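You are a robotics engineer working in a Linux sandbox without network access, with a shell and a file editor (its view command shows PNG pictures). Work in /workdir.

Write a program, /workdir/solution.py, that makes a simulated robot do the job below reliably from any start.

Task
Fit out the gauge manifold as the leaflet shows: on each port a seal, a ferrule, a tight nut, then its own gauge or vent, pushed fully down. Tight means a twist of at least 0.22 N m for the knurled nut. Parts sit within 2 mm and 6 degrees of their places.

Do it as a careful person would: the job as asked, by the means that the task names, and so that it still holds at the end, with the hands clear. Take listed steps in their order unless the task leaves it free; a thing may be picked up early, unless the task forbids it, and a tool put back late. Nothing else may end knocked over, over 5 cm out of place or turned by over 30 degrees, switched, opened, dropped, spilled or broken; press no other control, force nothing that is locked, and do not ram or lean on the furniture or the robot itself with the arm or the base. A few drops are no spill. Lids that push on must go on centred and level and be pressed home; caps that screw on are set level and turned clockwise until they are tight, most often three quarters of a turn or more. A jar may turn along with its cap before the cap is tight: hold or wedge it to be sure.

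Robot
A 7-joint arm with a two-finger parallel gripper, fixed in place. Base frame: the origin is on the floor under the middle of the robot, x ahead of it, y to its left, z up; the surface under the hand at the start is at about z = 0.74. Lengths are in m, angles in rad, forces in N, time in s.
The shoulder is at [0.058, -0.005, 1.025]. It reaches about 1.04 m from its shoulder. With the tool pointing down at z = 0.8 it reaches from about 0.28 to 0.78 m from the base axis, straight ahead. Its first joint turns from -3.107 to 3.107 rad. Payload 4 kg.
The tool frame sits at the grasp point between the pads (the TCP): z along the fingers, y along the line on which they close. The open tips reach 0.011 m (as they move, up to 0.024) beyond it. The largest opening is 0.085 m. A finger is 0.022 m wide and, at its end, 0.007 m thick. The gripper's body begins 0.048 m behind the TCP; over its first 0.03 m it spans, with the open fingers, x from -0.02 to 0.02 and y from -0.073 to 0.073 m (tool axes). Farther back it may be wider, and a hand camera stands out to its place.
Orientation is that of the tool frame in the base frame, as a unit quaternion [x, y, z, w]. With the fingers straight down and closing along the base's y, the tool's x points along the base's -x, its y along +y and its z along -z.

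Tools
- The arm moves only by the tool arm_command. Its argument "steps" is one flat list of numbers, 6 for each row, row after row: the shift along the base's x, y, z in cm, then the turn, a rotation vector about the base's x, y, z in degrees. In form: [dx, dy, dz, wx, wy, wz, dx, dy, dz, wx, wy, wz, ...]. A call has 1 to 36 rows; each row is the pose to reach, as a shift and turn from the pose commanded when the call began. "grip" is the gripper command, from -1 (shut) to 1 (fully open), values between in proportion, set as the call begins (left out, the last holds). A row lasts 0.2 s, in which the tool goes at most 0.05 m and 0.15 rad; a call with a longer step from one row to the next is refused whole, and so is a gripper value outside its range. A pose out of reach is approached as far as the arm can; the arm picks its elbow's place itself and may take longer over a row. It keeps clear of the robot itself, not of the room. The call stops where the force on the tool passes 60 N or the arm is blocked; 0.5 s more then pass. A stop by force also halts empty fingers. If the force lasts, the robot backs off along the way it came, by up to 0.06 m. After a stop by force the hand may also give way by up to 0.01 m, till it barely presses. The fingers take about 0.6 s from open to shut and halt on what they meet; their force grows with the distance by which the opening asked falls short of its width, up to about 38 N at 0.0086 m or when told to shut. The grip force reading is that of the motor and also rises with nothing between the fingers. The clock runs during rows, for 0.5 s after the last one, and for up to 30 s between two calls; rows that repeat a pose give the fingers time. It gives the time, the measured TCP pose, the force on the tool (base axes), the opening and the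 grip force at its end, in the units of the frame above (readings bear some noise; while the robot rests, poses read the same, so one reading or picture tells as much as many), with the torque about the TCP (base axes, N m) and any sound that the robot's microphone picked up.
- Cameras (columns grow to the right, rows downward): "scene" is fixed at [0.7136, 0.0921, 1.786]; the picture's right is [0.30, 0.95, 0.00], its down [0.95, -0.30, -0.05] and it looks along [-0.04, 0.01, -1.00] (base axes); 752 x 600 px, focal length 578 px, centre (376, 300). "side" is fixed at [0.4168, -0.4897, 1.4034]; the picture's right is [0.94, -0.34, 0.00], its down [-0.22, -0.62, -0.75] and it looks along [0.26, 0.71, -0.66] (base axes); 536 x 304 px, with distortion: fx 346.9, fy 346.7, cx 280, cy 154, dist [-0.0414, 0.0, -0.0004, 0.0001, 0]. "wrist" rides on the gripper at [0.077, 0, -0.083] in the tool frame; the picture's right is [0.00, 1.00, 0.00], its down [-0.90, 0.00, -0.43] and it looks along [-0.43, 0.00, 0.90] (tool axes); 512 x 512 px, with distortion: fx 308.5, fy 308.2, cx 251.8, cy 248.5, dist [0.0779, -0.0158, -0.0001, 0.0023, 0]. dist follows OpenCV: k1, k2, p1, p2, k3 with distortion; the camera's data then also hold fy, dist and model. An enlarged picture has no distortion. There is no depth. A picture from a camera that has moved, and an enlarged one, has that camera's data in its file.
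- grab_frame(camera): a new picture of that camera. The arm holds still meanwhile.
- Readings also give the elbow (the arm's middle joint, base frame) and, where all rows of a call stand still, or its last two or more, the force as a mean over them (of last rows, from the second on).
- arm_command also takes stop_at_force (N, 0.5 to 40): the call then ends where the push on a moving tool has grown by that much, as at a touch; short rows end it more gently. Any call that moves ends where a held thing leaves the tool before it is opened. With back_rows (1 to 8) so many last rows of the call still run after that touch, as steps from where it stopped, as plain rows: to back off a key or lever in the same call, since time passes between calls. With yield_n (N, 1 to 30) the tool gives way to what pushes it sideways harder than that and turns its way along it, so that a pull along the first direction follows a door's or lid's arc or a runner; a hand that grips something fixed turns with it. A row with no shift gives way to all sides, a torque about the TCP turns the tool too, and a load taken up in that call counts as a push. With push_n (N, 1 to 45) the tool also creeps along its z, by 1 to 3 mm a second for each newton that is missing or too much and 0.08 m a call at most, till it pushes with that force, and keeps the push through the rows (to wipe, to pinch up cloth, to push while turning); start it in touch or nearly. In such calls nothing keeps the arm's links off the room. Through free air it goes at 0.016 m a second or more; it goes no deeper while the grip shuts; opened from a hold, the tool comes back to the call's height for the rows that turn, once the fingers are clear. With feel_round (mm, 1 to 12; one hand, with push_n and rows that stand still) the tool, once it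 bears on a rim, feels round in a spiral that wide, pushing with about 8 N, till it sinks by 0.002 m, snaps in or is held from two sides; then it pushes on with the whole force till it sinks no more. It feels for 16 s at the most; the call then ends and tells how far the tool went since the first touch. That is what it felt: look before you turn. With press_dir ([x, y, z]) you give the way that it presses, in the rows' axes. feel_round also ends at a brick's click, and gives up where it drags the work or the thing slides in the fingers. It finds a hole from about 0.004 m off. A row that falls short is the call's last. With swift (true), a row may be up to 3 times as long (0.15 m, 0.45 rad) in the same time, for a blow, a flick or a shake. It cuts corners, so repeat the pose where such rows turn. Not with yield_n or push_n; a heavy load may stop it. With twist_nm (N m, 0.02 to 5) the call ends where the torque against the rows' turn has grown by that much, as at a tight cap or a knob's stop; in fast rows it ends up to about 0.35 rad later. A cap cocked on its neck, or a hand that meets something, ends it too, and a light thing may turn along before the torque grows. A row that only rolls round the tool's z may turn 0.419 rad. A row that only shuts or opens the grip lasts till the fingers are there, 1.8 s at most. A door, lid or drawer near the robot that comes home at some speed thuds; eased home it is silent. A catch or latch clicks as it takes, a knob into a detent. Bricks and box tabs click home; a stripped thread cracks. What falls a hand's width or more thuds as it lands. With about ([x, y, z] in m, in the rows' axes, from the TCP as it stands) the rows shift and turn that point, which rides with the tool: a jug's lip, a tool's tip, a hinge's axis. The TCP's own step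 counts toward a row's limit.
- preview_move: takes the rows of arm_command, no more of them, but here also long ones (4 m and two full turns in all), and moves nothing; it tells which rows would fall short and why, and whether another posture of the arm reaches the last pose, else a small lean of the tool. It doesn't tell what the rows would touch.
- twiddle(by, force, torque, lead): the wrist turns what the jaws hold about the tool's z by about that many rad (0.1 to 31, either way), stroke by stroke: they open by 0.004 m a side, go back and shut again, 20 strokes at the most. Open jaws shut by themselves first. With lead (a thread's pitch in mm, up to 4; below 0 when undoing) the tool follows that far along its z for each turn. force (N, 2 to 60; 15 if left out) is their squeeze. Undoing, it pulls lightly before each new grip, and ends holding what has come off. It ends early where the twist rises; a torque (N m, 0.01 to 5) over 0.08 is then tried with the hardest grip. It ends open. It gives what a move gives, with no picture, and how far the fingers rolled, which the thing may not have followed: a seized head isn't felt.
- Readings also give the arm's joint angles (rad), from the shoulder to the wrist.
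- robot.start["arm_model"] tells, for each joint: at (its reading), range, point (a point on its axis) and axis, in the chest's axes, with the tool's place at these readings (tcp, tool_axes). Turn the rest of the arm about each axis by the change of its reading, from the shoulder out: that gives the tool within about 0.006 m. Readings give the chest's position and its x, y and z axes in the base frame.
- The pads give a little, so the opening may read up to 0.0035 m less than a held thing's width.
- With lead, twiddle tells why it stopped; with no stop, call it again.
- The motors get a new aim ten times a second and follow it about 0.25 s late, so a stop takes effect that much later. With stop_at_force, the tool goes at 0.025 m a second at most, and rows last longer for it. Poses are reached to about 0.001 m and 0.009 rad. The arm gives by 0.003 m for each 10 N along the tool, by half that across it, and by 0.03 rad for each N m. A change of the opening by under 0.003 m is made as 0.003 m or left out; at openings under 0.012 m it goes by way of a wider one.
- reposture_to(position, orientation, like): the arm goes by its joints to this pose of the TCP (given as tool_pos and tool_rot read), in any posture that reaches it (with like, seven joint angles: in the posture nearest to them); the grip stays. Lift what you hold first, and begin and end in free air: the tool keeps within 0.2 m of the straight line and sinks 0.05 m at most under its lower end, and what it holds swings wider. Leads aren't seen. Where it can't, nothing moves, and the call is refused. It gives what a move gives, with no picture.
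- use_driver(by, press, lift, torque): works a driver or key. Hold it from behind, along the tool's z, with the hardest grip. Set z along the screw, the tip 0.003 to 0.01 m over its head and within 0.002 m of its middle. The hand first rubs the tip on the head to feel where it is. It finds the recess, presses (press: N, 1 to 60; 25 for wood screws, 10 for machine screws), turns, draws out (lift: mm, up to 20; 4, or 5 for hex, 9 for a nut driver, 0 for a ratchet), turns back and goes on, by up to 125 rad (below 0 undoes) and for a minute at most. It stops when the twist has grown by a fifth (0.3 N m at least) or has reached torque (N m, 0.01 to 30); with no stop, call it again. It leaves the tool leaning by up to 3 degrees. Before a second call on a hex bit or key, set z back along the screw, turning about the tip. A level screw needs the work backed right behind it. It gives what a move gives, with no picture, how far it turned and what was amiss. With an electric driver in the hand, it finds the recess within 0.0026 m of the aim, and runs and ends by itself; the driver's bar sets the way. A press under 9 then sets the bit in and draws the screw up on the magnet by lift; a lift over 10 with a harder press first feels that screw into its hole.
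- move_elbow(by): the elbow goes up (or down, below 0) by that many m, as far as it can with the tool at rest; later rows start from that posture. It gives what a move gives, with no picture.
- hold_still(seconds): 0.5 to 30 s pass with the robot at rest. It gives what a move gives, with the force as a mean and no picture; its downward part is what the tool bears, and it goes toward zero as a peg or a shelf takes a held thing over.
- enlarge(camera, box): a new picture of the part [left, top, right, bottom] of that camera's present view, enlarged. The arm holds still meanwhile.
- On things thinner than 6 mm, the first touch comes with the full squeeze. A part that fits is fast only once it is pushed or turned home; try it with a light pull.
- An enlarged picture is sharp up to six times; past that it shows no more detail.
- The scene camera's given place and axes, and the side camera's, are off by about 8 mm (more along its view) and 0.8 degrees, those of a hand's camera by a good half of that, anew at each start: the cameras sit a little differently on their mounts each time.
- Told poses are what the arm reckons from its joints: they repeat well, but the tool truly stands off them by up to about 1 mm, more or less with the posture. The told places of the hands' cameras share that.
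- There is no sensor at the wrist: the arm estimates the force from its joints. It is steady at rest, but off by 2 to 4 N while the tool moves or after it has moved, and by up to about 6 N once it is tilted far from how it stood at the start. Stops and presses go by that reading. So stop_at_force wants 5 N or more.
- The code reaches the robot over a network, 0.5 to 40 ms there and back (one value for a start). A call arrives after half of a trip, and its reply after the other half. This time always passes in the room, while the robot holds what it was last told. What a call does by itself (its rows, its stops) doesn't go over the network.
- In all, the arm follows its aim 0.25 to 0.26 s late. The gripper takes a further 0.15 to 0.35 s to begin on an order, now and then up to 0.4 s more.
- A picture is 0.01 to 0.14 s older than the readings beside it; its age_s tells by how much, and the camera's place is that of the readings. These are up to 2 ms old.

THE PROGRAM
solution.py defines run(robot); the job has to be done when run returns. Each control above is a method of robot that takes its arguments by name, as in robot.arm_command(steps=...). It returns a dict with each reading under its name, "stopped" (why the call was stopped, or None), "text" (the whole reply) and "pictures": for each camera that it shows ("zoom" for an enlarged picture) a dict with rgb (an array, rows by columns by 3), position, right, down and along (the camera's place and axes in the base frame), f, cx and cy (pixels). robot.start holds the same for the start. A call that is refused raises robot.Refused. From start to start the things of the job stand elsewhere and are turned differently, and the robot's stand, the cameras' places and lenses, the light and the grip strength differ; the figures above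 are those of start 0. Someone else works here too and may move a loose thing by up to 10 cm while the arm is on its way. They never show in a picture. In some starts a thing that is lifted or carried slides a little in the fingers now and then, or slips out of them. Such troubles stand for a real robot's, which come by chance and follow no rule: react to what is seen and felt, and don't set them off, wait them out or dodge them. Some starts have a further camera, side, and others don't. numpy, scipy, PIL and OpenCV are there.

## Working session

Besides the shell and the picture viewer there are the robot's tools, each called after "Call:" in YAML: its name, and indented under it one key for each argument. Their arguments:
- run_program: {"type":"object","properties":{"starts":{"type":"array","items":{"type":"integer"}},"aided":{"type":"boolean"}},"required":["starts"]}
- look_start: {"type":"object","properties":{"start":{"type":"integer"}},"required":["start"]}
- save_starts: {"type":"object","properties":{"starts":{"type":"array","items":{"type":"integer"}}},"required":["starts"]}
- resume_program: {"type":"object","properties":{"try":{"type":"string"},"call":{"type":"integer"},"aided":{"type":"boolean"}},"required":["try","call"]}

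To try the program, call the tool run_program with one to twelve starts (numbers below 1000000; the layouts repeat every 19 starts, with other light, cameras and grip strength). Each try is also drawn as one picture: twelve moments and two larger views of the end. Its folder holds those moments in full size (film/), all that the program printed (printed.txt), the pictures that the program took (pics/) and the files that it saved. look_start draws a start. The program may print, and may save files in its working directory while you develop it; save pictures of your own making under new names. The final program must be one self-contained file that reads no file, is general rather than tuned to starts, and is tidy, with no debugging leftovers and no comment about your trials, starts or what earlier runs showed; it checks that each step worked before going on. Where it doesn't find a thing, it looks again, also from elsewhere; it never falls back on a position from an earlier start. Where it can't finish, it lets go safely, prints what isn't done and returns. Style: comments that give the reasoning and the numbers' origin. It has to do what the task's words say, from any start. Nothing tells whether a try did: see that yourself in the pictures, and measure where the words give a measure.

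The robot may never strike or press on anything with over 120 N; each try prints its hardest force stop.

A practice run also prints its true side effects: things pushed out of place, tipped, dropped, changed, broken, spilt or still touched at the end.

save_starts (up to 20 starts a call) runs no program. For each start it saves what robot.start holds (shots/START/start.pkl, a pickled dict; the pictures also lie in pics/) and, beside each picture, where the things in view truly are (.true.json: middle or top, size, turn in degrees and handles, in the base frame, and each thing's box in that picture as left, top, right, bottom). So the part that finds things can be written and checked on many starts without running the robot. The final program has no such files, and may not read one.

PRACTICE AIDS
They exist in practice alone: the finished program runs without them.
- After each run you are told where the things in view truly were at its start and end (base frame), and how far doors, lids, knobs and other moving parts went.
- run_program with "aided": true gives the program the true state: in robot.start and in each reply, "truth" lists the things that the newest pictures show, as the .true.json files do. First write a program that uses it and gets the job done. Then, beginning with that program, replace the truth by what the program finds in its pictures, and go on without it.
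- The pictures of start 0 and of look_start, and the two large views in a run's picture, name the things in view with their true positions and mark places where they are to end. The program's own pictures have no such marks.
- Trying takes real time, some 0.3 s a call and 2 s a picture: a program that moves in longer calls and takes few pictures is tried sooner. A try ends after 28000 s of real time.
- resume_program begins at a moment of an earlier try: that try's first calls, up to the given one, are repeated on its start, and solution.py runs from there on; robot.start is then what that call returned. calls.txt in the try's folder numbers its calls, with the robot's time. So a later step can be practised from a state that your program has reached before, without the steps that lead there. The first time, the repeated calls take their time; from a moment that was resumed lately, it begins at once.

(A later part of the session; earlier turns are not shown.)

```bash
cd /workdir; cat dev/src/c_world.py dev/src/d_arm.py
```

```text
# ------------------------------------------------------------------------------------- bench

def block(pose, centre, half, top, rounding=0.0, owner=None):
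    """An obstacle as seen from above: a rectangle with rounded corners, solid from `top` down.
    `centre` and `half` (mm) are in the frame `pose`; `top` (mm) is over its origin."""
    x, y, _ = pose(np.append(centre, 0) * MM)
    return (x, y, pose.yaw, half[0] * MM, half[1] * MM, rounding * MM, pose.p[2] + top * MM), owner


def box_corners(pose, low, high):
    return pose(lattice(*zip(low, high)) * MM)


def part_corners(shape, pose):
    return pose(np.vstack([circle(r + MM, z, 12) for r, z in shape.outline]))


class Bench:
    """What is known of the table: the furniture, the loose parts and what each port holds."""

    def __init__(self, manifold):
        self.manifold = manifold
        self.ports = list(manifold(PORT_FEET))
        self.rack = self.board = self.leaflet = None
        self.spots = np.empty((0, 3))   # places on the mat, in easy reach, where a part could be set aside
        self.things = []
        self.fitted = [[] for _ in PORT_FEET]

    @property
    def table(self):
        return self.manifold.p[2]

    def loose(self, shape):
        return [thing for thing in self.things if thing.shape is shape]

    def wanted(self, shape):
        """How many parts of this kind are not yet on the manifold."""
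        return (len(self.ports) if shape in RINGS else 1) - sum(shape in f for f in self.fitted)

    def part_blocks(self, thing):
        """Gauges stand on thin stems and fall at a touch, so they get 3 mm more room."""
        shape, pose = thing.shape, thing.pose
        size, tall = shape.radius / MM, shape.height / MM
        if shape in RINGS:
            rise = (tall * abs(pose.axis[2]) / 2 + size * np.hypot(*pose.axis[:2]))
            return [block(Pose.level(thing.middle), (0, 0), (0, 0), rise, size, thing)]
        if thing.upright:
            shoulder = max(z for r, z in shape.outline if r > 0.012) / MM
            return [block(pose, (0, 0), (0, 0), shoulder + 3, size + 3, thing),
                    block(pose, (0, 0), (0, 0), tall + 3, 10, thing)]
        along = Pose.level([*pose.p[:2], self.table], heading(pose.axis))
        return [block(along, (21, 0), (21, 10), size + 11, 1, thing),
                block(along, ((tall + 42) / 2, 0), ((tall - 42) / 2, size), 2 * size, 1, thing)]

    def blocks(self):
        """All obstacles, each with the loose thing or the port that it belongs to, if any."""
        m = self.manifold
        found = [block(m, (0, 0), (155, 22.5), 56), block(m, (-169, 0), (14, 22.5), 56)]
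        for x in (-99, 99):   # the brackets, and their bolt heads
            found += [block(m, (x, 0), (16, 64), 6), block(m, (x, 0), (0, 53), 12, 6)]
        for i, (foot, fitted) in enumerate(zip(self.ports, self.fitted)):
            at = Pose.level(foot)
            found.append(block(at, (0, 0), (0, 0), *((35, 20.5) if NUT in fitted else (27, 17)), owner=i))
            found += [b for shape in fitted if shape in GAUGES
                      for b in ((row, i) for row, _ in self.part_blocks(Thing(shape, at)))]
        if self.rack:
            found.append(block(self.rack, (0, 0), (65, 65), 32, 2))
        if self.board:
            found.append(block(self.board, (0, 0), (55, 55), 3, 1))
            found += [block(self.board, (0, y), (46, 6), 15, owner=self.board) for y in (-30, 30)]
        if self.leaflet:   # its slope as a flight of steps, with 12 mm to spare: it stands loose
            for y, z in np.linspace(0, 300, 16)[1:, None] * LEAFLET_SLOPE[1:]:
                found.append(block(self.leaflet, (0, y + 15), (215, 22), z + 5, 12))
        return found + [b for thing in self.things for b in self.part_blocks(thing)]

    def clearance(self, points, radii=0.0, ignore=()):
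        """The least distance of spheres (..., n, 3) from the obstacles; below 0 they overlap."""
        rows = np.array([row for row, owner in self.blocks() if owner is None or owner not in ignore], np.float32)
        points = points.astype(np.float32)
        least = np.full(points.shape[:-2], np.inf)
        low, high = (f(points.reshape(-1, 3), 0) for f in (np.min, np.max))
        for x, y, yaw, half_x, half_y, rounding, top in rows:
            size = np.hypot(half_x, half_y) + rounding + np.max(radii) + 0.03
            if top < low[2] - np.max(radii) - 0.03 or np.any(np.maximum(low[:2] - (x, y), (x, y) - high[:2]) > size):
                continue
            dx, dy = points[..., 0] - x, points[..., 1] - y
            u = np.abs(dx * np.cos(yaw) + dy * np.sin(yaw)) - half_x
            v = np.abs(dy * np.cos(yaw) - dx * np.sin(yaw)) - half_y
            side = np.hypot(np.maximum(u, 0), np.maximum(v, 0)) + np.minimum(np.maximum(u, v), 0) - rounding
            over = points[..., 2] - top
            distance = np.hypot(np.maximum(side, 0), np.maximum(over, 0)) + np.minimum(np.maximum(side, over), 0)
            least = np.minimum(least, (distance - radii).min(-1))
        return least

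    def in_sight(self, thing, eye):
        """Whether most of the part's top shows from there."""
        rim = thing.pose(circle(thing.shape.radius, thing.shape.height, 12))
        lines = rim[:, None] + (eye - rim)[:, None] * np.linspace(0.03, 1, 40)[:, None]
        return np.mean(self.clearance(lines, ignore=[thing]) > 0) > 0.8

    def may_hold_part(self, point):
        """Within the arm's reach, off the manifold and this side of the leaflet."""
        x, y, _ = self.manifold.local(point)
        if not 0.25 < gap(point, 0) < 1.15 or (-0.19 < x < 0.16 and abs(y) < 0.028):
            return False
        if self.leaflet is None:
            return True
        x, y, _ = self.leaflet.local(point)
        return y < 0 or (abs(x) > 0.22 and y < 0.12)

    def free_seats(self, shape, lying):
        """The roomiest places for setting a part aside; a lying gauge has its head to the robot."""
        seats = [resting(shape, spot, self.table, bearing(spot) + np.pi if lying else None) for spot in self.spots]
        rooms = self.clearance(np.array([part_corners(shape, seat) for seat in seats])) if seats else []
        chosen = []
        for i in np.argsort(rooms)[::-1]:
            if rooms[i] > 15 * MM and all(gap(seats[i].p, other.p) > 0.07 for other in chosen):
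                chosen.append(seats[i])
        return chosen[:4]

    def cover_furniture(self, view):
        view.cover(box_corners(self.manifold, (-184, -23, 0), (156, 23, 57)))
        for foot, fitted in zip(self.ports, self.fitted):
            view.cover(box_corners(Pose.level(foot, self.manifold.yaw), (-19, -19, 0), (19, 19, 31)))
            for shape in set(fitted) & set(GAUGES):
                view.cover(part_corners(shape, Pose.level(foot)))
        if self.rack:
            view.cover(box_corners(self.rack, (-65, -65, 0), (65, 65, 30)))
        if self.leaflet:
            face = self.leaflet(on_leaflet(frame_points(215, 152, 0, 10)))
            face = face[view.camera.local(face)[:, 2] > 0.02]
            if len(face):
                view.cover(face)

    def on_board(self, point):
        return self.board is not None and np.abs(self.board.local(point)[:2]).max() < 0.05

    def spot(self, view):
        """The loose parts in a picture."""
        found = []
        view.cover(box_corners(self.manifold, (-184, -21, 14), (-168, 21, 55)))   # the cap is as yellow as the vent
        for shape in GAUGES:
            if self.wanted(shape):
                pose, score = find_gauge(view, shape, self.table, self.may_hold_part)
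                # A gauge scores 0.63 to 0.9, and a ferrule up to 0.6 as the vent's knob.
                if score > (0.68 if shape is VENT else 0.55) and view.share(MAT, pose.p + circle(0.05)).mean() > 0.1:
                    found.append(Thing(shape, pose, score))
        self.cover_furniture(view)
        for thing in found:
            view.cover(part_corners(thing.shape, thing.pose))
        centre = view.on_plane(np.array(view.rgb.shape[1::-1]) / 2, self.table)
        reach = min(0.55, np.linalg.norm(centre - view.camera.p) * max(view.rgb.shape) / 2 / view.f * 1.2)
        # Nuts stand out best, and a ferrule's shadow can pass for a seal: hence order and limits.
        for shape, least in ((NUT, 0.8), (FERRULE, 0.55), (SEAL, 0.8)):
            if not self.wanted(shape):
                continue
            rings = [ring for ring in find_rings(view, shape, self.table, centre, reach, least)
                     if not self.on_board(ring[1])]
            if shape is SEAL:   # dark rings abound in a room, so only those on the mat count
                rings = [ring for ring in rings if view.share(MAT, ring[1] + circle(0.02)).mean() > 0.4]
                if self.board:
                    rings += [ring for ring in find_rings(view, shape, self.table + RIDGE_TOP, self.board.p, 0.06, 0.6)
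                              if self.on_board(ring[1])]
            found += [Thing(shape, Pose.level(foot), score) for score, foot in rings if self.may_hold_part(foot)
                      and all(gap(foot, other.middle) > 0.02 for other in found if other.shape in RINGS)]
        return found

    def update(self, view):
        """Takes in a picture. A part is struck off only where bare mat or board shows in its place."""
        self.rack = self.rack and follow_square(view, RACK_LOOK, self.rack)
        self.board = self.board and follow_square(view, BOARD_LOOK, self.board)
        found = self.spot(view)
        for old in list(self.things):
            face = old.pose(circle(0.85 * old.shape.radius, old.shape.grip_at, 16))
            if view.share(WHITE if self.on_board(old.middle) else MAT, face).mean() > 0.85:
                self.things.remove(old)
        for new in found:
            twins = [old for old in self.loose(new.shape) if new.shape in GAUGES or gap(new.middle, old.middle) < 0.02]
            if all(gap(new.middle, old.middle) < 0.02 or new.score > 0.9 * old.score for old in twins):
                self.things = [thing for thing in self.things if thing not in twins] + [new]
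        log('things', ' '.join('%s%s(%.3f %.3f %.2f)' % (t.shape.name[:7], '' if t.upright else '_LYING', *t.middle[:2], t.score) for t in self.things)) #DEV

# --------------------------------------------------------------------------------------- arm

# From the arm's model: the shoulder on the first joint's axis, the two links, and the hand.
SHOULDER = np.array([0.06, 0.0, 1.025])
UPPER_ARM, FOREARM, HAND = 0.421, 0.314, 0.31
STRETCH = 0.722                # shoulder to wrist; 0.735 would be a straight elbow
FULL_OPENING = 0.085
CAMERA = np.array([0.077, 0.0, -0.083])
CAMERA_AXIS = np.array([-0.43, 0.0, 0.903])
FINGERS_DOWN = np.diag([1.0, -1.0, -1.0])


def attitude(yaw, tilt=0.0):
    """Tool axes. `yaw` is the heading of the camera's side, and `tilt` swings the fingers from
    straight down towards that side."""
    return Rotation.from_euler("ZY", [yaw, -tilt]).as_matrix() @ FINGERS_DOWN


def bearing(point):
    return heading(point - SHOULDER)


def wrist_of(pose):
    """The middle of the wrist, from the shoulder."""
    return pose.p - HAND * pose.axis - SHOULDER


def posture(pose):
    """Joint angles with the elbow straight over the line from shoulder to wrist. Rows never flip
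    the wrist, so it is always taken as bent the same way."""
    wrist = wrist_of(pose)
    length = np.clip(np.linalg.norm(wrist), 0.2, STRETCH)
    lift = np.arctan2(gap(wrist, 0), wrist[2]) - np.arccos((UPPER_ARM**2 + length**2 - FOREARM**2) / (2 * UPPER_ARM * length))
    bend = np.arccos((length**2 - UPPER_ARM**2 - FOREARM**2) / (2 * UPPER_ARM * FOREARM))
    M = Rotation.from_euler("ZY", [heading(wrist), lift + bend]).as_matrix().T @ pose.R
    return np.array([heading(wrist), lift, 0, bend, -heading(M[:, 2]), np.arccos(np.clip(M[2, 2], -1, 1)), heading(M[2])])


def strain(pose):
    """A cost for a pose's posture; infinite out of reach, near a joint's stop (3.05 for those that
    roll, 2.04 for the wrist's bend) or near a straight wrist, where the elbow swings about."""
    wrist = wrist_of(pose)
    if not 0.29 < np.linalg.norm(wrist) <= STRETCH or gap(wrist, 0) < 0.2:
        return np.inf
    roll, bend, spin = np.abs(posture(pose)[4:])
    if roll > 2.3 or spin > 2.6 or not 0.3 < bend < 1.9:
        return np.inf
    return 0.04 * roll**2 + 0.07 * spin**2 + 3 * max(0, 0.6 - bend)


def tip_length(width):
    """How far the tips stand beyond the TCP. The fingers swing on 57.5 mm links, and a touch on
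    the table at a known opening gave the offset."""
    return np.sqrt(0.0575**2 - (width / 2 - 0.0055) ** 2) - 0.0337


def finger_points(width, side):
    """A finger's pad and its joints in the tool's frame, as two convex bodies."""
    y, tip = width / 2 / MM, tip_length(width) / MM
    across = np.linspace(-11, 11, 5)
    pad = np.vstack([lattice(across, [y, y + 7], [tip]), lattice(across, [y + 13], tip - np.arange(6, 37, 6)),
                     lattice([-11, 11], [y], tip - np.arange(6, 37, 6))])
    joints = np.vstack([lattice([-14, 0, 14], [y + out], [tip - back])
                        for out, back in ((2, 38), (12, 37), (22, 38), (32, 47), (32, 58), (2, 58))])
    return pad * [1, side, 1] * MM, joints * [1, side, 1] * MM


def link_points(side):
    """The links that carry a finger."""
    return np.vstack([lattice([-20, 20], [side * y], [-z]) for y, z in
                      ((7, 48), (21, 48), (35, 44), (50, 48), (62, 54), (72, 62))]) * MM


def hand_bodies(width):
    """What the hand camera sees of the hand, as convex bodies in the tool's frame."""
    bodies = [lattice([-24, 24], [-50, 50], [-58, -70]) * MM]
    for side in (-1, 1):
        pad, joints = finger_points(width, side)
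        bodies += [pad, np.vstack([joints, link_points(side)[4:]])]
    return bodies


def hand_spheres(width):
    """The whole hand as spheres in the tool's frame, measured in pictures of it."""
    points = np.vstack([*finger_points(width, 1), *finger_points(width, -1), link_points(1), link_points(-1)])
    bulk = np.array([(0, 0, -z, 39) for z in range(112, 290, 25)]          # body and wrist
                    + [(0, 0, -310, 56), (0, -52, -82, 22), (0, 52, -82, 22)]
                    + [(80, 0, -100, 25), (50, 0, -115, 17), (52, -24, -152, 31), (52, 24, -152, 31)]) * MM  # cameras
    return np.vstack([points, bulk[:, :3]]), np.append(np.zeros(len(points)), bulk[:, 3])


def between(a, b, share):
    """A pose on the way from a to b. The wrist swings round the shoulder, which keeps it within
    reach, and its joints turn evenly, which keeps them off their stops."""
    ends = [np.array([gap(wrist_of(pose), 0), pose.p[2], *posture(pose)]) for pose in (a, b)]
    out, z, swing_angle, lift, _, bend, roll, pitch, spin = (1 - share) * ends[0] + share * ends[1]
    R = (Rotation.from_euler("ZY", [swing_angle, lift + bend])
         * Rotation.from_euler("ZYZ", [-roll, pitch, np.pi - spin])).as_matrix()
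    p = SHOULDER + out * np.array([np.cos(swing_angle), np.sin(swing_angle), 0]) + HAND * R[:, 2]
    return Pose(np.array([p[0], p[1], z]), R)


def straight(a, b, share):
    rotvec = Rotation.from_matrix(b.R @ a.R.T).as_rotvec()
    return Pose(a.p + share * (b.p - a.p), turn(share * rotvec) @ a.R)


def rows_between(a, b, way, step=0.04):
    """Poses from a to b, at most `step` and 0.125 rad apart, with a gentle start and end."""
    shares = np.linspace(0, 1, 25)
    poses = [way(a, b, share) for share in shares]
    rows = np.cumsum([0] + [max(np.linalg.norm(q.p - p.p) / step, 1e-6,
                                Rotation.from_matrix(q.R @ p.R.T).magnitude() / 0.125)
                            for p, q in zip(poses, poses[1:])])
    count = int(np.ceil(rows[-1]))
    paces = np.ones(count) if count < 2 else np.array([0.4, *np.ones(count - 1), 0.6 if count > 2 else 0.7])
    return [way(a, b, share) for share in np.interp(np.cumsum(paces) / paces.sum() * rows[-1], rows, shares)]


class Arm:
    """The robot's calls in terms of poses; keeps the latest readings and the camera's correction."""

    def __init__(self, robot):
        self.robot = robot
        self.mount = np.zeros(6)
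        self.gain = None
        self.note(robot.start)

    def note(self, reply, aim=None):
        """Rows count from the commanded pose, which the measured one trails by up to 1.5 mm for a
        while. So the aim is kept, and only eased towards the reading, lest an offset persist."""
        self.reply = reply
        self.pose = Pose(np.array(reply["tool_pos"]), Rotation.from_quat(reply["tool_rot"]).as_matrix())
        self.width = reply["width"]
        self.joints = np.array(reply["joint angles"])
        kept = aim and not reply["stopped"] and np.linalg.norm(aim.p - self.pose.p) < 6 * MM
        self.aim = straight(aim, self.pose, 0.2) if kept else self.pose
        return reply["stopped"]

    def steps(self, poses):
        return [float(x) for pose in poses for x in
                (*(pose.p - self.aim.p) * 100,
                 *Rotation.from_matrix(pose.R @ self.aim.R.T).as_rotvec(degrees=True))]

    def follow(self, poses, **options):
        """Runs through the poses and rests at the last; gives the reason if it was stopped."""
        poses = poses + poses[-1:]
        for first in range(0, len(poses), 36):
            rows = poses[first:first + 36]
            stopped = self.note(self.robot.arm_command(steps=self.steps(rows), **options), rows[-1])
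            if not stopped and 6 * MM < np.linalg.norm(rows[-1].p - self.pose.p) < 20 * MM:
                # After a push the commanded pose lay beyond the measured one; now they agree again.
                log('resync', (self.pose.p - rows[-1].p) * 1000) #DEV
                stopped = self.note(self.robot.arm_command(steps=self.steps(rows[-1:] * 2), **options), rows[-1])
            if stopped or np.linalg.norm(rows[-1].p - self.pose.p) > 8 * MM:
                log('STOP', (self.pose.p - rows[-1].p) * 1000, len(rows), self.joints.round(2), posture(self.pose).round(2), self.reply['ft_force'], (stopped or self.reply['text'])[:70]) if 'stop_at_force' not in options else 0 #DEV
                return stopped or "the arm fell short"

    def feel_round(self, reach, force):
        """Feels in a spiral for the hole under the held part, and pushes it in."""
        return self.note(self.robot.arm_command(steps=[0] * 12, feel_round=reach / MM, push_n=force, press_dir=[0, 0, -1]))

    def move(self, goal, step=0.04, **options):
        return self.follow(rows_between(self.pose, goal, straight, step), **options)

    @staticmethod
    def grip_value(width):
        return float(np.clip(2 * width / FULL_OPENING - 1, -1, 1))

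    def grip(self, width):
        """Drives the fingers to this opening; gives the opening that they reach."""
        self.note(self.robot.arm_command(steps=[0] * 6, grip=self.grip_value(width)), self.aim)
        return self.width

    def reposture(self, pose):
        self.note(self.robot.reposture_to(position=pose.p.tolist(), like=posture(pose).tolist(),
                                          orientation=Rotation.from_matrix(pose.R).as_quat().tolist()))

    def look(self, at=None, half=None):
        """The hand camera's whole view, or the square of that half-width about a point."""
        u, v, size = 256, 256, 256
        if at is not None:
            seen = self.pose.local(at) - CAMERA
            depth = max(seen @ CAMERA_AXIS, 0.03)
            size = np.clip(308.5 * half / depth, 43, 256)   # sharp up to six times
            u = np.clip(252 + 308.5 * seen[1] / depth, size, 512 - size)
            v = np.clip(248 + 308.5 * (seen @ np.cross(CAMERA_AXIS, NORTH)) / depth, size, 512 - size)
        left, top = int(u - size), int(v - size)
        reply = self.robot.enlarge(camera="wrist", box=[left, top, left + int(2 * size), top + int(2 * size)])
        view = View(reply["pictures"]["zoom"], self.mount, None if at is None else self.gain)
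        self.gain = view.gain
        for body in hand_bodies(self.width + 2 * MM):
            view.cover(self.pose(body))
        return view


def camera_pose(target, distance, yaw, tilt):
    """The tool's pose that has `target` in the middle of the hand camera's picture."""
    R = attitude(yaw, tilt)
    return Pose(target - R @ (CAMERA + distance * CAMERA_AXIS), R)
```

```bash
cd /workdir; cat dev/src/e_plan.py; sed -n 1,300p dev/src/f_job.py
```

```text
# ---------------------------------------------------------------------------------- planning

CRUISE = 0.125                 # over the table; the tallest loose gauge stands 0.110
TILTS = np.array([0, 10, 20, -10, 30, -20, 40, -30, 50, 58, -40, 65, 72, -50, -58, 90, -90]) * DEG
SPINS = np.arange(36) * 10 * DEG
STROKE_STEP = 5                # degrees


def shut_width(shape):
    """The opening with the part in the fingers. The rubber seal holds only as a slim oval."""
    return 12.8 * MM if shape is SEAL else 2 * shape.radius


def open_width(shape):
    return 2 * shape.radius + (8 if shape in RINGS else 16) * MM


def straight_rise(shape):
    """How far the hand goes straight up or down at a part: a gauge's stem is 35 mm in its port."""
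    return (22 if shape in RINGS else 45) * MM


def hold_for(shape, tilt, higher=0.0):
    """The tool's pose in the part's frame, closing along its y."""
    R, tip = attitude(0, tilt), tip_length(shut_width(shape))
    if shape in GAUGES:   # 9 mm of pad beyond the axis leave the tips clear of the table under a lying one
        return Pose(UP * shape.grip_at - R[:, 2] * (tip - 9 * MM), R)
    # The pads' lowest corner stays over the port's rim, which the ferrule enters by 3 mm. The seal
    # slips out unless they reach down to its foot. Tilted, the corner moves in on the part's axis,
    # so that the pads still bear from 1.5 mm over it.
    low = {SEAL: -2.2 if 0 < abs(tilt) < 35 * DEG else -0.6, FERRULE: 4, NUT: 3}[shape] * MM + higher
    slope, side = max(np.tan(abs(tilt)), 0.01), -1 if tilt < 0 else 1
    behind = np.clip(1.5 * (1 / slope - slope), -5, 11 * np.cos(tilt)) * MM
    return Pose(np.array([-side * behind, 0, low]) - R @ [-side * 11 * MM, 0, tip], R)


def pinch_hold(side):
    """The tool's pose in a seal's frame, with a pad on each face and the tips at the middle."""
    R = np.array([side * NORTH, side * UP, EAST]).T
    return Pose(UP * SEAL.grip_at - EAST * tip_length(SEAL.height), R)


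def loaded(width, shape=None, hold=None):
    """The hand's spheres together with points on what it holds, which may brush what it lay against."""
    points, radii = hand_spheres(width)
    load = np.empty((0, 3)) if shape is None else part_corners(shape, hold.inverse())
    return np.vstack([points, load]), np.append(radii, np.full(len(load), -2 * MM))


def lowest(pose, spheres):
    return (pose(spheres[0])[:, 2] - spheres[1]).min()


def raised(pose, spheres, floor, way=UP):
    """The pose, lifted that way till all is over `floor` and drawn in as far as the reach asks."""
    pose = pose.shifted(way * max(0, floor - lowest(pose, spheres)) / way[2])
    wrist = wrist_of(pose)
    excess = gap(wrist, 0) - np.sqrt(max((STRETCH - 4 * MM) ** 2 - wrist[2] ** 2, 0.1))
    return pose.shifted(-max(excess, 0) * unit(wrist * [1, 1, 0]))


@dataclass
class Approach:
    """The way down to a grasp: from `hover` to `above`, and then straight down to `goal`."""
    cost: float
    hover: Pose
    above: Pose
    goal: Pose


def best_approach(bench, shape, at, hold, ignore, start):
    """Spins the hand round a part at `at`; gives the approach with the most room, or None."""
    empty, full = hand_spheres(open_width(shape)), loaded(shut_width(shape), shape, hold)
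    on_ridge = shape is SEAL and bench.on_board(at.p) and at.p[2] > bench.table + RIDGE_TOP / 2
    options, paths = [], []
    for spin in SPINS + (bench.board.yaw - at.yaw if on_ridge else 0):
        goal = at * Pose.level(np.zeros(3), spin) * hold
        if goal.axis[2] > -0.25 or abs(goal.R[2, 1]) > 0.1 or lowest(goal, empty) < bench.table - 0.3 * MM:
            continue
        # A seal is best taken across its ridge; any other way, the tips bear on the ridge.
        on_top = on_ridge and abs(goal.R[:, 1] @ bench.board.R[:, 0]) > 0.1
        if on_top and lowest(goal, empty) < at.p[2] - 0.3 * MM:
            continue
        above = goal.shifted(UP * straight_rise(shape))
        # Rising partly backwards keeps the part in the camera's view.
        hover = raised(above, full, max(bench.table + CRUISE, at.p[2] + 0.06), unit(UP - goal.axis))
        cost = max(strain(pose) for pose in (goal, above, hover))
        if cost < np.inf:
            slant, detour = np.arccos(min(1, -goal.axis[2])), Rotation.from_matrix(hover.R @ start.R.T).magnitude()
            options.append(Approach(cost + 0.6 * slant + 0.4 * slant**2 + 0.05 * detour + 0.7 * on_top, hover, above, goal))
            path = [straight(above, hover, share) for share in np.linspace(0, 1, 5)]
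            paths.append([np.vstack([a(empty[0]), b(full[0])]) for a, b in zip([goal] + path, [above] + path)])
    if not options:
        return None
    ignore = [*ignore, bench.board] if on_ridge else ignore
    rooms = bench.clearance(np.array(paths), np.append(empty[1], full[1]), ignore).min(1)
    for option, room in zip(options, rooms):
        option.cost += 3 * max(0, 1 - room / (12 * MM)) ** 2
        option.room = room #DEV
    return min((o for o, room in zip(options, rooms) if room > 0.5 * MM), key=lambda o: o.cost, default=None)


@dataclass
class Plan:
    cost: float
    thing: Thing
    pick: Approach


def best_plan(bench, things, seat, ignore, start):
    """Which of these things to take, and how, so that it can be set upright at `seat`."""
    best, shape = None, things[0].shape
    # Beside a bracket, a ring can still be taken by its upper part.
    for higher, tilt in lattice({FERRULE: (0, 2.8 * MM), NUT: (0, 4.5 * MM, 10 * MM)}.get(shape, [0]), TILTS):
        cost = 0.6 * max(0, -tilt) + 2.5 * higher / shape.height   # tilted back, the camera sees less
        hold = hold_for(shape, tilt, higher)
        for thing in things:
            if best and best.cost < cost + 0.6 * abs(tilt) * (1 + thing.upright):   # it can't win
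                continue
            pick = best_approach(bench, shape, thing.pose, hold, [thing, *ignore], start)
            if pick is None or (best and best.cost < cost + pick.cost):
                continue
            put = best_approach(bench, shape, seat, hold, [thing, *ignore], pick.goal)
            total = put and cost + pick.cost + put.cost + 0.3 * gap(pick.hover.p, start.p)
            if put and (best is None or total < best.cost):
                best = Plan(total, thing, pick)
                best.put, best.tilt, best.higher = put, tilt, higher #DEV
    return best


def nut_stroke(bench, foot, ignore):
    """The tool's poses along the longest clockwise stroke for which there is room."""
    points, radii = hand_spheres(open_width(NUT))
    best = []
    for tilt in np.array([0, 8, 16, 25]) * DEG:
        poses = [Pose.level(foot, bearing(foot) + spin) * hold_for(NUT, tilt) for spin in np.arange(120, -121, -STROKE_STEP) * DEG]
        rooms = bench.clearance(np.array([pose(points) for pose in poses]), radii, ignore)
        stroke = []
        for pose, room in zip(poses, rooms):
            stroke = stroke + [pose] if room > 5 * MM and strain(pose.shifted(UP * straight_rise(NUT))) < np.inf else []
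            best = max(best, stroke, key=len)
        if len(best) > 18:
            return best
    return best if len(best) > 9 else None


# --------------------------------------------------------------------------------------- job

TABLE = 0.74                   # as the task gives it; the calibration refines it
TOUCH = 7                      # N; the force reading is off by up to 4 N in motion
# The height of each part's foot over its port's foot when it is home; the nut's is before it is turned.
SEAT = {SEAL: 13 * MM, FERRULE: 17 * MM, NUT: 17 * MM, **dict.fromkeys(GAUGES, 0.0)}
SEAL_DROP = 8 * MM             # the seal is let go with the tips just over the rim, and falls in
NUT_HOME = 12 * MM
TIGHTEN = "tightening"
STEPS = [(SEAL, FERRULE, NUT, TIGHTEN, gauge) for gauge in GAUGES]
PITCH = 1.4 * MM
# Views for the calibration: the first of two ports, distance, yaw and tilt in degrees.
CALIBRATION_VIEWS = ((2, 0.33, 0, 25), (2, 0.2, 0, 25), (2, 0.2, 90, 20), (1, 0.2, -90, 20), (1, 0.21, -30, 0), (0, 0.2, 45, 40))


class Fitter:
    """Does the job, step by step. `held` is the part in the fingers, `hold` the tool's pose in its frame."""

    def __init__(self, robot):
        self.robot = robot
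        self.arm = Arm(robot)
        self.bench = None
        self.held = self.hold = None
        self.done = set()     # (step, port), once it is checked
        self.retreat = None   # while the hand is down at something: the two poses that lead back up

    # ---- getting about

    def spheres(self):
        return loaded(self.arm.width, self.held, self.hold)

    def stride(self, usual):
        """The length of a row. Far out and under a gauge's weight, the shoulder lifts only slowly."""
        return 6 * MM if self.held in GAUGES and gap(self.arm.pose.p, SHOULDER) > 0.8 else usual

    def go_home(self, azimuth):
        """Puts the elbow up, over the table's near edge, with the camera looking straight down."""
        self.arm.reposture(Pose(np.append(SHOULDER[:2] + 0.45 * turn(UP * azimuth)[:2, 0], 1.1), attitude(azimuth, 25 * DEG)))

    def travel(self, goal, **options):
        """Goes to the goal over the top of everything, as low as leaves 15 mm of room."""
        arm, spheres = self.arm, self.spheres()
        for height in CRUISE + np.array([0, 0.03, 0.06, 0.1, 0.15, 0.2]):
            a, b = (raised(pose, spheres, self.bench.table + height - 2 * MM) for pose in (arm.pose, goal))
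            across = [between(a, b, share) for share in np.linspace(0, 1, 30)]
            if (self.bench.clearance(np.array([pose(spheres[0]) for pose in across]), spheres[1]).min() > 15 * MM
                    and min(lowest(pose, spheres) for pose in across) > self.bench.table + CRUISE - 8 * MM):
                break
        else:
            raise Trouble("no free way")
        rows = rows_between(a, b, between)
        if np.linalg.norm(a.p - arm.pose.p) > MM:
            rows = rows_between(arm.pose, a, straight) + rows
        if np.linalg.norm(b.p - goal.p) > MM:
            rows += rows_between(b, goal, straight)
        self.expect_free(arm.follow(rows, **options))
        log('travel', height, 'err', (arm.pose.p - goal.p) * 1000, 'q', arm.joints.round(2), posture(goal).round(2)) #DEV

    @staticmethod
    def expect_free(stopped):
        if stopped:
            raise Trouble(stopped)

    def descend(self, goal, slow=8 * MM, pace=MM, force=TOUCH):
        """Goes straight to the goal, the last stretch at `pace` a row; tells whether it touched."""
        arm = self.arm
        length = max(np.linalg.norm(goal.p - arm.pose.p), MM)
        left = np.append(np.arange(length - 3 * MM, slow, -3 * MM), np.arange(min(slow, length - pace), 0, -pace))
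        stopped = arm.follow([straight(goal, arm.pose, rest / length) for rest in left] + [goal], stop_at_force=force)
        log('descend', (arm.pose.p - goal.p) * 1000, np.array(arm.reply['ft_force']), stopped or '') #DEV
        return stopped

    # ---- finding things

    def view_from(self, target, distance, yaw, tilt):
        """Aims the camera at the target, with less tilt where the wrist would be too straight."""
        poses = [raised(camera_pose(target, distance, bearing(target) + yaw * DEG, (tilt - less) * DEG),
                        self.spheres(), self.bench.table + CRUISE) for less in range(0, 31, 5)]
        self.travel(next((pose for pose in poses if strain(pose) < 0.7), poses[0]))

    def look_about(self, point):
        self.view_from(np.append(point[:2], self.bench.table), 0.34, 0, 22)
        self.bench.update(self.arm.look())

    def find_bench(self):
        """The scene camera tells where to look first; the hand camera has the last word."""
        hint = find_manifold(View(self.robot.start["pictures"]["scene"]), TABLE)
        for azimuth in ([bearing(hint.p)] if hint else []) + list(np.array([0, -40, 40, -80, 80, -20, 20]) * DEG):
            self.go_home(azimuth)
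            manifold = find_manifold(self.arm.look(), TABLE)
            if manifold:
                self.bench = Bench(manifold)
                return
        raise Trouble("the manifold is not to be seen")

    def calibrate(self):
        """Finds the camera's true place on the hand, and the manifold's, from the ports seen from
        several sides. Only bearings count: a ring's size is a poor measure of its distance."""
        shots = []
        for first, distance, yaw, tilt in CALIBRATION_VIEWS:
            rims = np.array(self.bench.ports) + UP * PORT.height
            self.view_from(rims[first:first + 2].mean(0), distance, yaw, tilt)
            shots += [(port, self.arm.look(rims[port], 0.034)) for port in (first, first + 1)]

        def sighting(port, view, x, step, count, depths):
            view.camera = view.told * Pose(x[:3], turn(x[3:6]))
            foot = Pose.level(x[6:9], x[9])(PORT_FEET[port])
            u, v, ray = sight_lines(view, foot + UP * PORT.height)
            ways = [slide(u, step, count), slide(v, step, count), slide(ray, 6 * MM, depths)]
            pose, _ = fit_shape(view, PORT, Pose.level(foot), ways if depths else ways[:2])
            return port, view.told, view.camera.local(pose(UP * PORT.height)), np.array([u, v])

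        def misses(x):   # in units of what is to be expected: 0.2 mm, and the task's 5 mm and 0.5 degrees
            rims = Pose.level(x[6:9], x[9])(PORT_FEET + UP * PORT.height)
            off = [across @ ((told * Pose(x[:3], turn(x[3:6])))(seen) - rims[port]) for port, told, seen, across in sightings]
            # The camera's height on the hand and the table's height pass for each other; the task gives the latter.
            return np.concatenate([np.ravel(off) / (0.2 * MM), x[:3] / (5 * MM), x[3:6] / 0.008, [(x[8] - TABLE) / (0.2 * MM)]])

        x = np.concatenate([self.arm.mount, self.bench.manifold.p, [self.bench.manifold.yaw]])
        for search in ((0.6 * MM, 28, 2), (0.3 * MM, 4, 0)):
            sightings = [sighting(port, view, x, *search) for port, view in shots]
            x = least_squares(misses, x, x_scale=MM, loss="soft_l1").x
        log('cal', (x * 1000).round(2), 'miss', (misses(x)[:-7] * 0.2).round(1)) #DEV
        self.arm.mount, self.bench = x[:6], Bench(Pose.level(x[6:9], x[9]))
        return np.median(np.abs(misses(x)[:-7])) < 2

    def survey(self):
        """Looks over the whole mat, for the furniture and the loose parts."""
        bench, views = self.bench, []
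        for x, distance, tilt in ((-0.25, 0.46, 36), (0, 0.5, 32), (0.3, 0.46, 36)):
            self.view_from(bench.manifold([x, 0, 0]), distance, 0, tilt)
            views.append(self.arm.look())
            if x < 0:
                board, score = find_square(views, BOARD_LOOK, bench.manifold * Pose.level([-0.28, 0, 0]))
                bench.board = fit_ridges(self.arm.look(board.p, 0.08), board) if score > 0.5 else None
                log('board', score) #DEV
        rack, score = find_square(views[1:], RACK_LOOK, bench.manifold * Pose.level([0.3, 0, 0]))
        bench.rack = rack if score > 0.4 else None
        log('rack', score, rack.p) #DEV
        leaflet, score = find_leaflet(views, bench.manifold * Pose.level([0, -0.22, 0], np.pi))
        bench.leaflet = leaflet if score > 0.4 else None
        log('leaflet', score, leaflet.p, leaflet.yaw / DEG) #DEV
        for view in views:
            bench.update(view)
        spots = bench.manifold(lattice(np.arange(-0.3, 0.4, 0.02), np.arange(0.08, 0.25, 0.02), [0]))
        bench.spots = np.array([spot for spot in spots if 0.42 < gap(spot, SHOULDER) < 0.68
                                and any(view.share(MAT, spot + circle(0.06)).mean() > 0.8 for view in views)])

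    def search(self, shape):
        """Looks for a missing part from one side after another, also behind the manifold."""
        for x, y, yaw in ((0, -0.06, 0), (-0.25, 0, 0), (0.3, 0, 0), (0, 0.15, 0), (-0.15, -0.1, 60), (0.15, -0.1, -60),
                          (0.45, -0.1, 0), (0.3, 0.2, 0), (-0.3, 0.2, 0), (-0.4, -0.1, 0)):
            self.view_from(self.bench.manifold([x, y, 0]), 0.36, yaw, 22)
            self.bench.update(self.arm.look())
            if self.bench.loose(shape):
                return
        raise Lost(f"no loose {shape.name} is to be seen")

    # ---- taking a part

    def seat(self, shape, port):
        return Pose.level(self.bench.ports[port] + UP * (SEAT[shape] + SEAL_DROP * (shape is SEAL)))

    def hover_over(self, shape, seat, ignore, near):
        """Goes over the part that is best taken (or the one `near` a point), and looks whether
        all is still as it was. Gives the plan for it."""
        arm, bench = self.arm, self.bench
        for looks in range(6):
            if not bench.loose(shape):
                self.search(shape)
            things = bench.loose(shape)
            if near is not None:
                things = [min(things, key=lambda thing: gap(thing.middle, near))]
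            plan = best_plan(bench, things, seat, ignore, arm.pose)
            if plan is None:
                raise NoRoom(f"there is no room to take the {shape.name}")
            log('plan', shape.name, plan.thing.middle, 'tilt', plan.tilt / DEG, 'higher', plan.higher * 1000, 'room', plan.pick.room * 1000, plan.put.room * 1000, 'cost', plan.cost) #DEV
            if looks and gap(plan.pick.hover.p, arm.pose.p) < 0.03:
                return plan
            self.travel(plan.pick.hover, grip=arm.grip_value(open_width(shape) + 0.02))
            bench.update(arm.look())
        raise Trouble(f"the {shape.name} does not stay where it is seen")

    def measure(self, thing):
        """Measures a loose part closely; one that is not there is struck off."""
        shape = thing.shape
        view = self.arm.look(thing.middle, shape.radius + shape.height / 2 + 0.008)
        ways = sideways(0.5 * MM, 10) if thing.upright else on_table(0.8 * MM, 5, 2 * DEG, 3)
        pose, score = fit_shape(view, shape, thing.pose, ways)
        log('measure', shape.name, pose.p, (pose.p - thing.pose.p) * 1000, score, fit_gauge(view, shape, pose, MM, 1)[1] if shape in GAUGES else '') #DEV
        dbg(view, shape, pose, 1.0, thing.pose) #DEV
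        if score < CLEAR:
            self.bench.things.remove(thing)
            raise Trouble(f"the {shape.name} is not where it was seen")
        thing.pose = pose

    def take(self, shape, seat, ignore=(), near=None):
        """Picks a part up in such a way that it can be set down at `seat`."""
        arm = self.arm
        plan = self.hover_over(shape, seat, ignore, near)
        thing, pick = plan.thing, plan.pick
        hold = thing.pose.inverse() * pick.goal
        # A ring behind the manifold is measured from straight above, before the hand goes down.
        hidden = shape in RINGS and not self.bench.in_sight(thing, pick.above(CAMERA))
        if hidden:
            log('hidden') #DEV
            self.view_from(thing.middle, 0.19, 0, 20)
            self.measure(thing)
            self.travel(pick.hover)
        self.expect_free(arm.follow(rows_between(arm.pose, pick.hover, between) + rows_between(pick.hover, pick.above, straight, 0.025),
                                    grip=arm.grip_value(open_width(shape))))
        self.retreat = [pick.above, pick.hover]
        if not hidden:
            self.measure(thing)
        goal = thing.pose * hold
        self.retreat[0] = goal.shifted(UP * straight_rise(shape))
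        if self.descend(goal, slow=4 * MM) and arm.pose.p[2] > goal.p[2] + 1.5 * MM:
            raise Trouble(f"the fingers met something on the way to the {shape.name}")
        arm.grip(shut_width(shape) - 9 * MM)   # 9 mm short gives the full force
        log('grip', arm.width, arm.reply['gripper_force'], np.array(arm.reply['ft_force'])) #DEV
        self.held, self.hold = shape, thing.pose.inverse() * arm.pose
        self.bench.things.remove(thing)
        if not self.holding():
            raise Trouble(f"the fingers missed the {shape.name}")
        self.withdraw()

    def holding(self):
        """The pads give by up to 3.5 mm."""
        return self.held is not None and -4.5 * MM < self.arm.width - shut_width(self.held) < 2.5 * MM

    def withdraw(self):
        """Goes back the way it came down."""
        (above, hover), self.retreat = self.retreat, None
        self.expect_free(self.arm.follow(rows_between(self.arm.pose, above, straight, self.stride(0.015))
                                         + rows_between(above, hover, straight, self.stride(0.03))))

    def check_hold(self):
        """Measures how the part sits in the fingers: it may have slid, or turned about their line."""
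        arm, shape = self.arm, self.held
        if not self.holding():
            raise Trouble(f"the {shape.name} has slipped out")
        part = arm.pose * self.hold.inverse()
        view = arm.look(part(UP * shape.height / 2), shape.radius + shape.height / 2 + 0.01)
        across = arm.pose.R[:, 1]
        ahead = unit(np.cross(across, part.axis))
        part = Pose(part.p - across * (across @ (part.p - arm.pose.p)), np.array([ahead, across, np.cross(ahead, across)]).T)
        _, up, ray = sight_lines(view, part(UP * shape.height))
        if shape is SEAL:   # it can't have slid far down without falling out
            stretch, ways = np.array([1, 0.47, 1]), [slide(ahead, 0.4 * MM, 12), slide(across, 0.4 * MM, 3)]
        else:
            stretch, ways = 1.0, [slide(up, 0.4 * MM, 18), slide(across, 0.4 * MM, 3), slide(ray, 2 * MM, 3)]
        pose, score = fit_shape(view, shape, part, ways, stretch)
        # Seen along its axis, a part looks much the same when it is pitched; that takes clear proof.
        pitched, better = fit_shape(view, shape, part, ways + [swing(across, 2.5 * DEG, 5)], stretch)
        log('hold', shape.name, 'w', arm.width, (part.local(pose.p) * 1000).round(2), score, '|', (part.local(pitched.p) * 1000).round(2), 'pitch', np.degrees(np.arcsin(pitched.axis @ ahead)), better, 'tilt', np.arcsin(arm.pose.R[2, 0]) / DEG, true_hold(shape, part)) #DEV
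        if better > 1.15 * score:
            pose = pitched
        dbg(view, shape, pose, stretch, part) #DEV
        self.hold = pose.inverse() * arm.pose

    # ---- setting a part down

    def look_over(self, hover):
        """Stands back from a port, so that the camera looks down on it past the fingers."""
        back = hover.shifted(0.04 * unit(np.cross(hover.R[:, 1], UP)))
        self.travel(raised(back, self.spheres(), self.bench.table + CRUISE))

    def port_offset(self, port):
        """Where the port seems to be from here, less where it is: the arm's error in this posture."""
        arm, fitted = self.arm, self.bench.fitted[port]
        shape = NUT if NUT in fitted else PORT
        known = Pose.level(self.bench.ports[port] + UP * NUT_HOME * (shape is NUT))
        view = arm.look(known(UP * shape.height), 0.03)
        view.cover(part_corners(self.held, arm.pose * self.hold.inverse()))
        if FERRULE in fitted and shape is PORT:
            view.cover(part_corners(FERRULE, self.seat(FERRULE, port)))
        pose, score = fit_shape(view, shape, known, sideways(0.4 * MM, 5))
        log('port', port, shape.name, (pose.p - known.p) * 1000, score) #DEV
        dbg(view, shape, pose, 1.0, known) #DEV
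        return pose.p - known.p if score > CLEAR else np.zeros(3)

    def approach(self, seat, ignore):
        approach = best_approach(self.bench, self.held, seat, self.hold, ignore, self.arm.pose)
        if approach is None:
            raise NoRoom(f"there is no room to set the {self.held.name} down")
        return approach

    def come_down(self, approach):
        arm = self.arm
        self.expect_free(arm.follow(rows_between(arm.pose, approach.hover, between)
                                    + rows_between(approach.hover, approach.above, straight, 0.02)))
        self.retreat = [approach.above, approach.hover]

    def let_go(self):
        """The squeeze is eased off first, so that a seal slides down between the pads, level."""
        self.arm.grip(self.arm.width + MM)
        self.arm.grip(open_width(self.held))
        self.held = None
```

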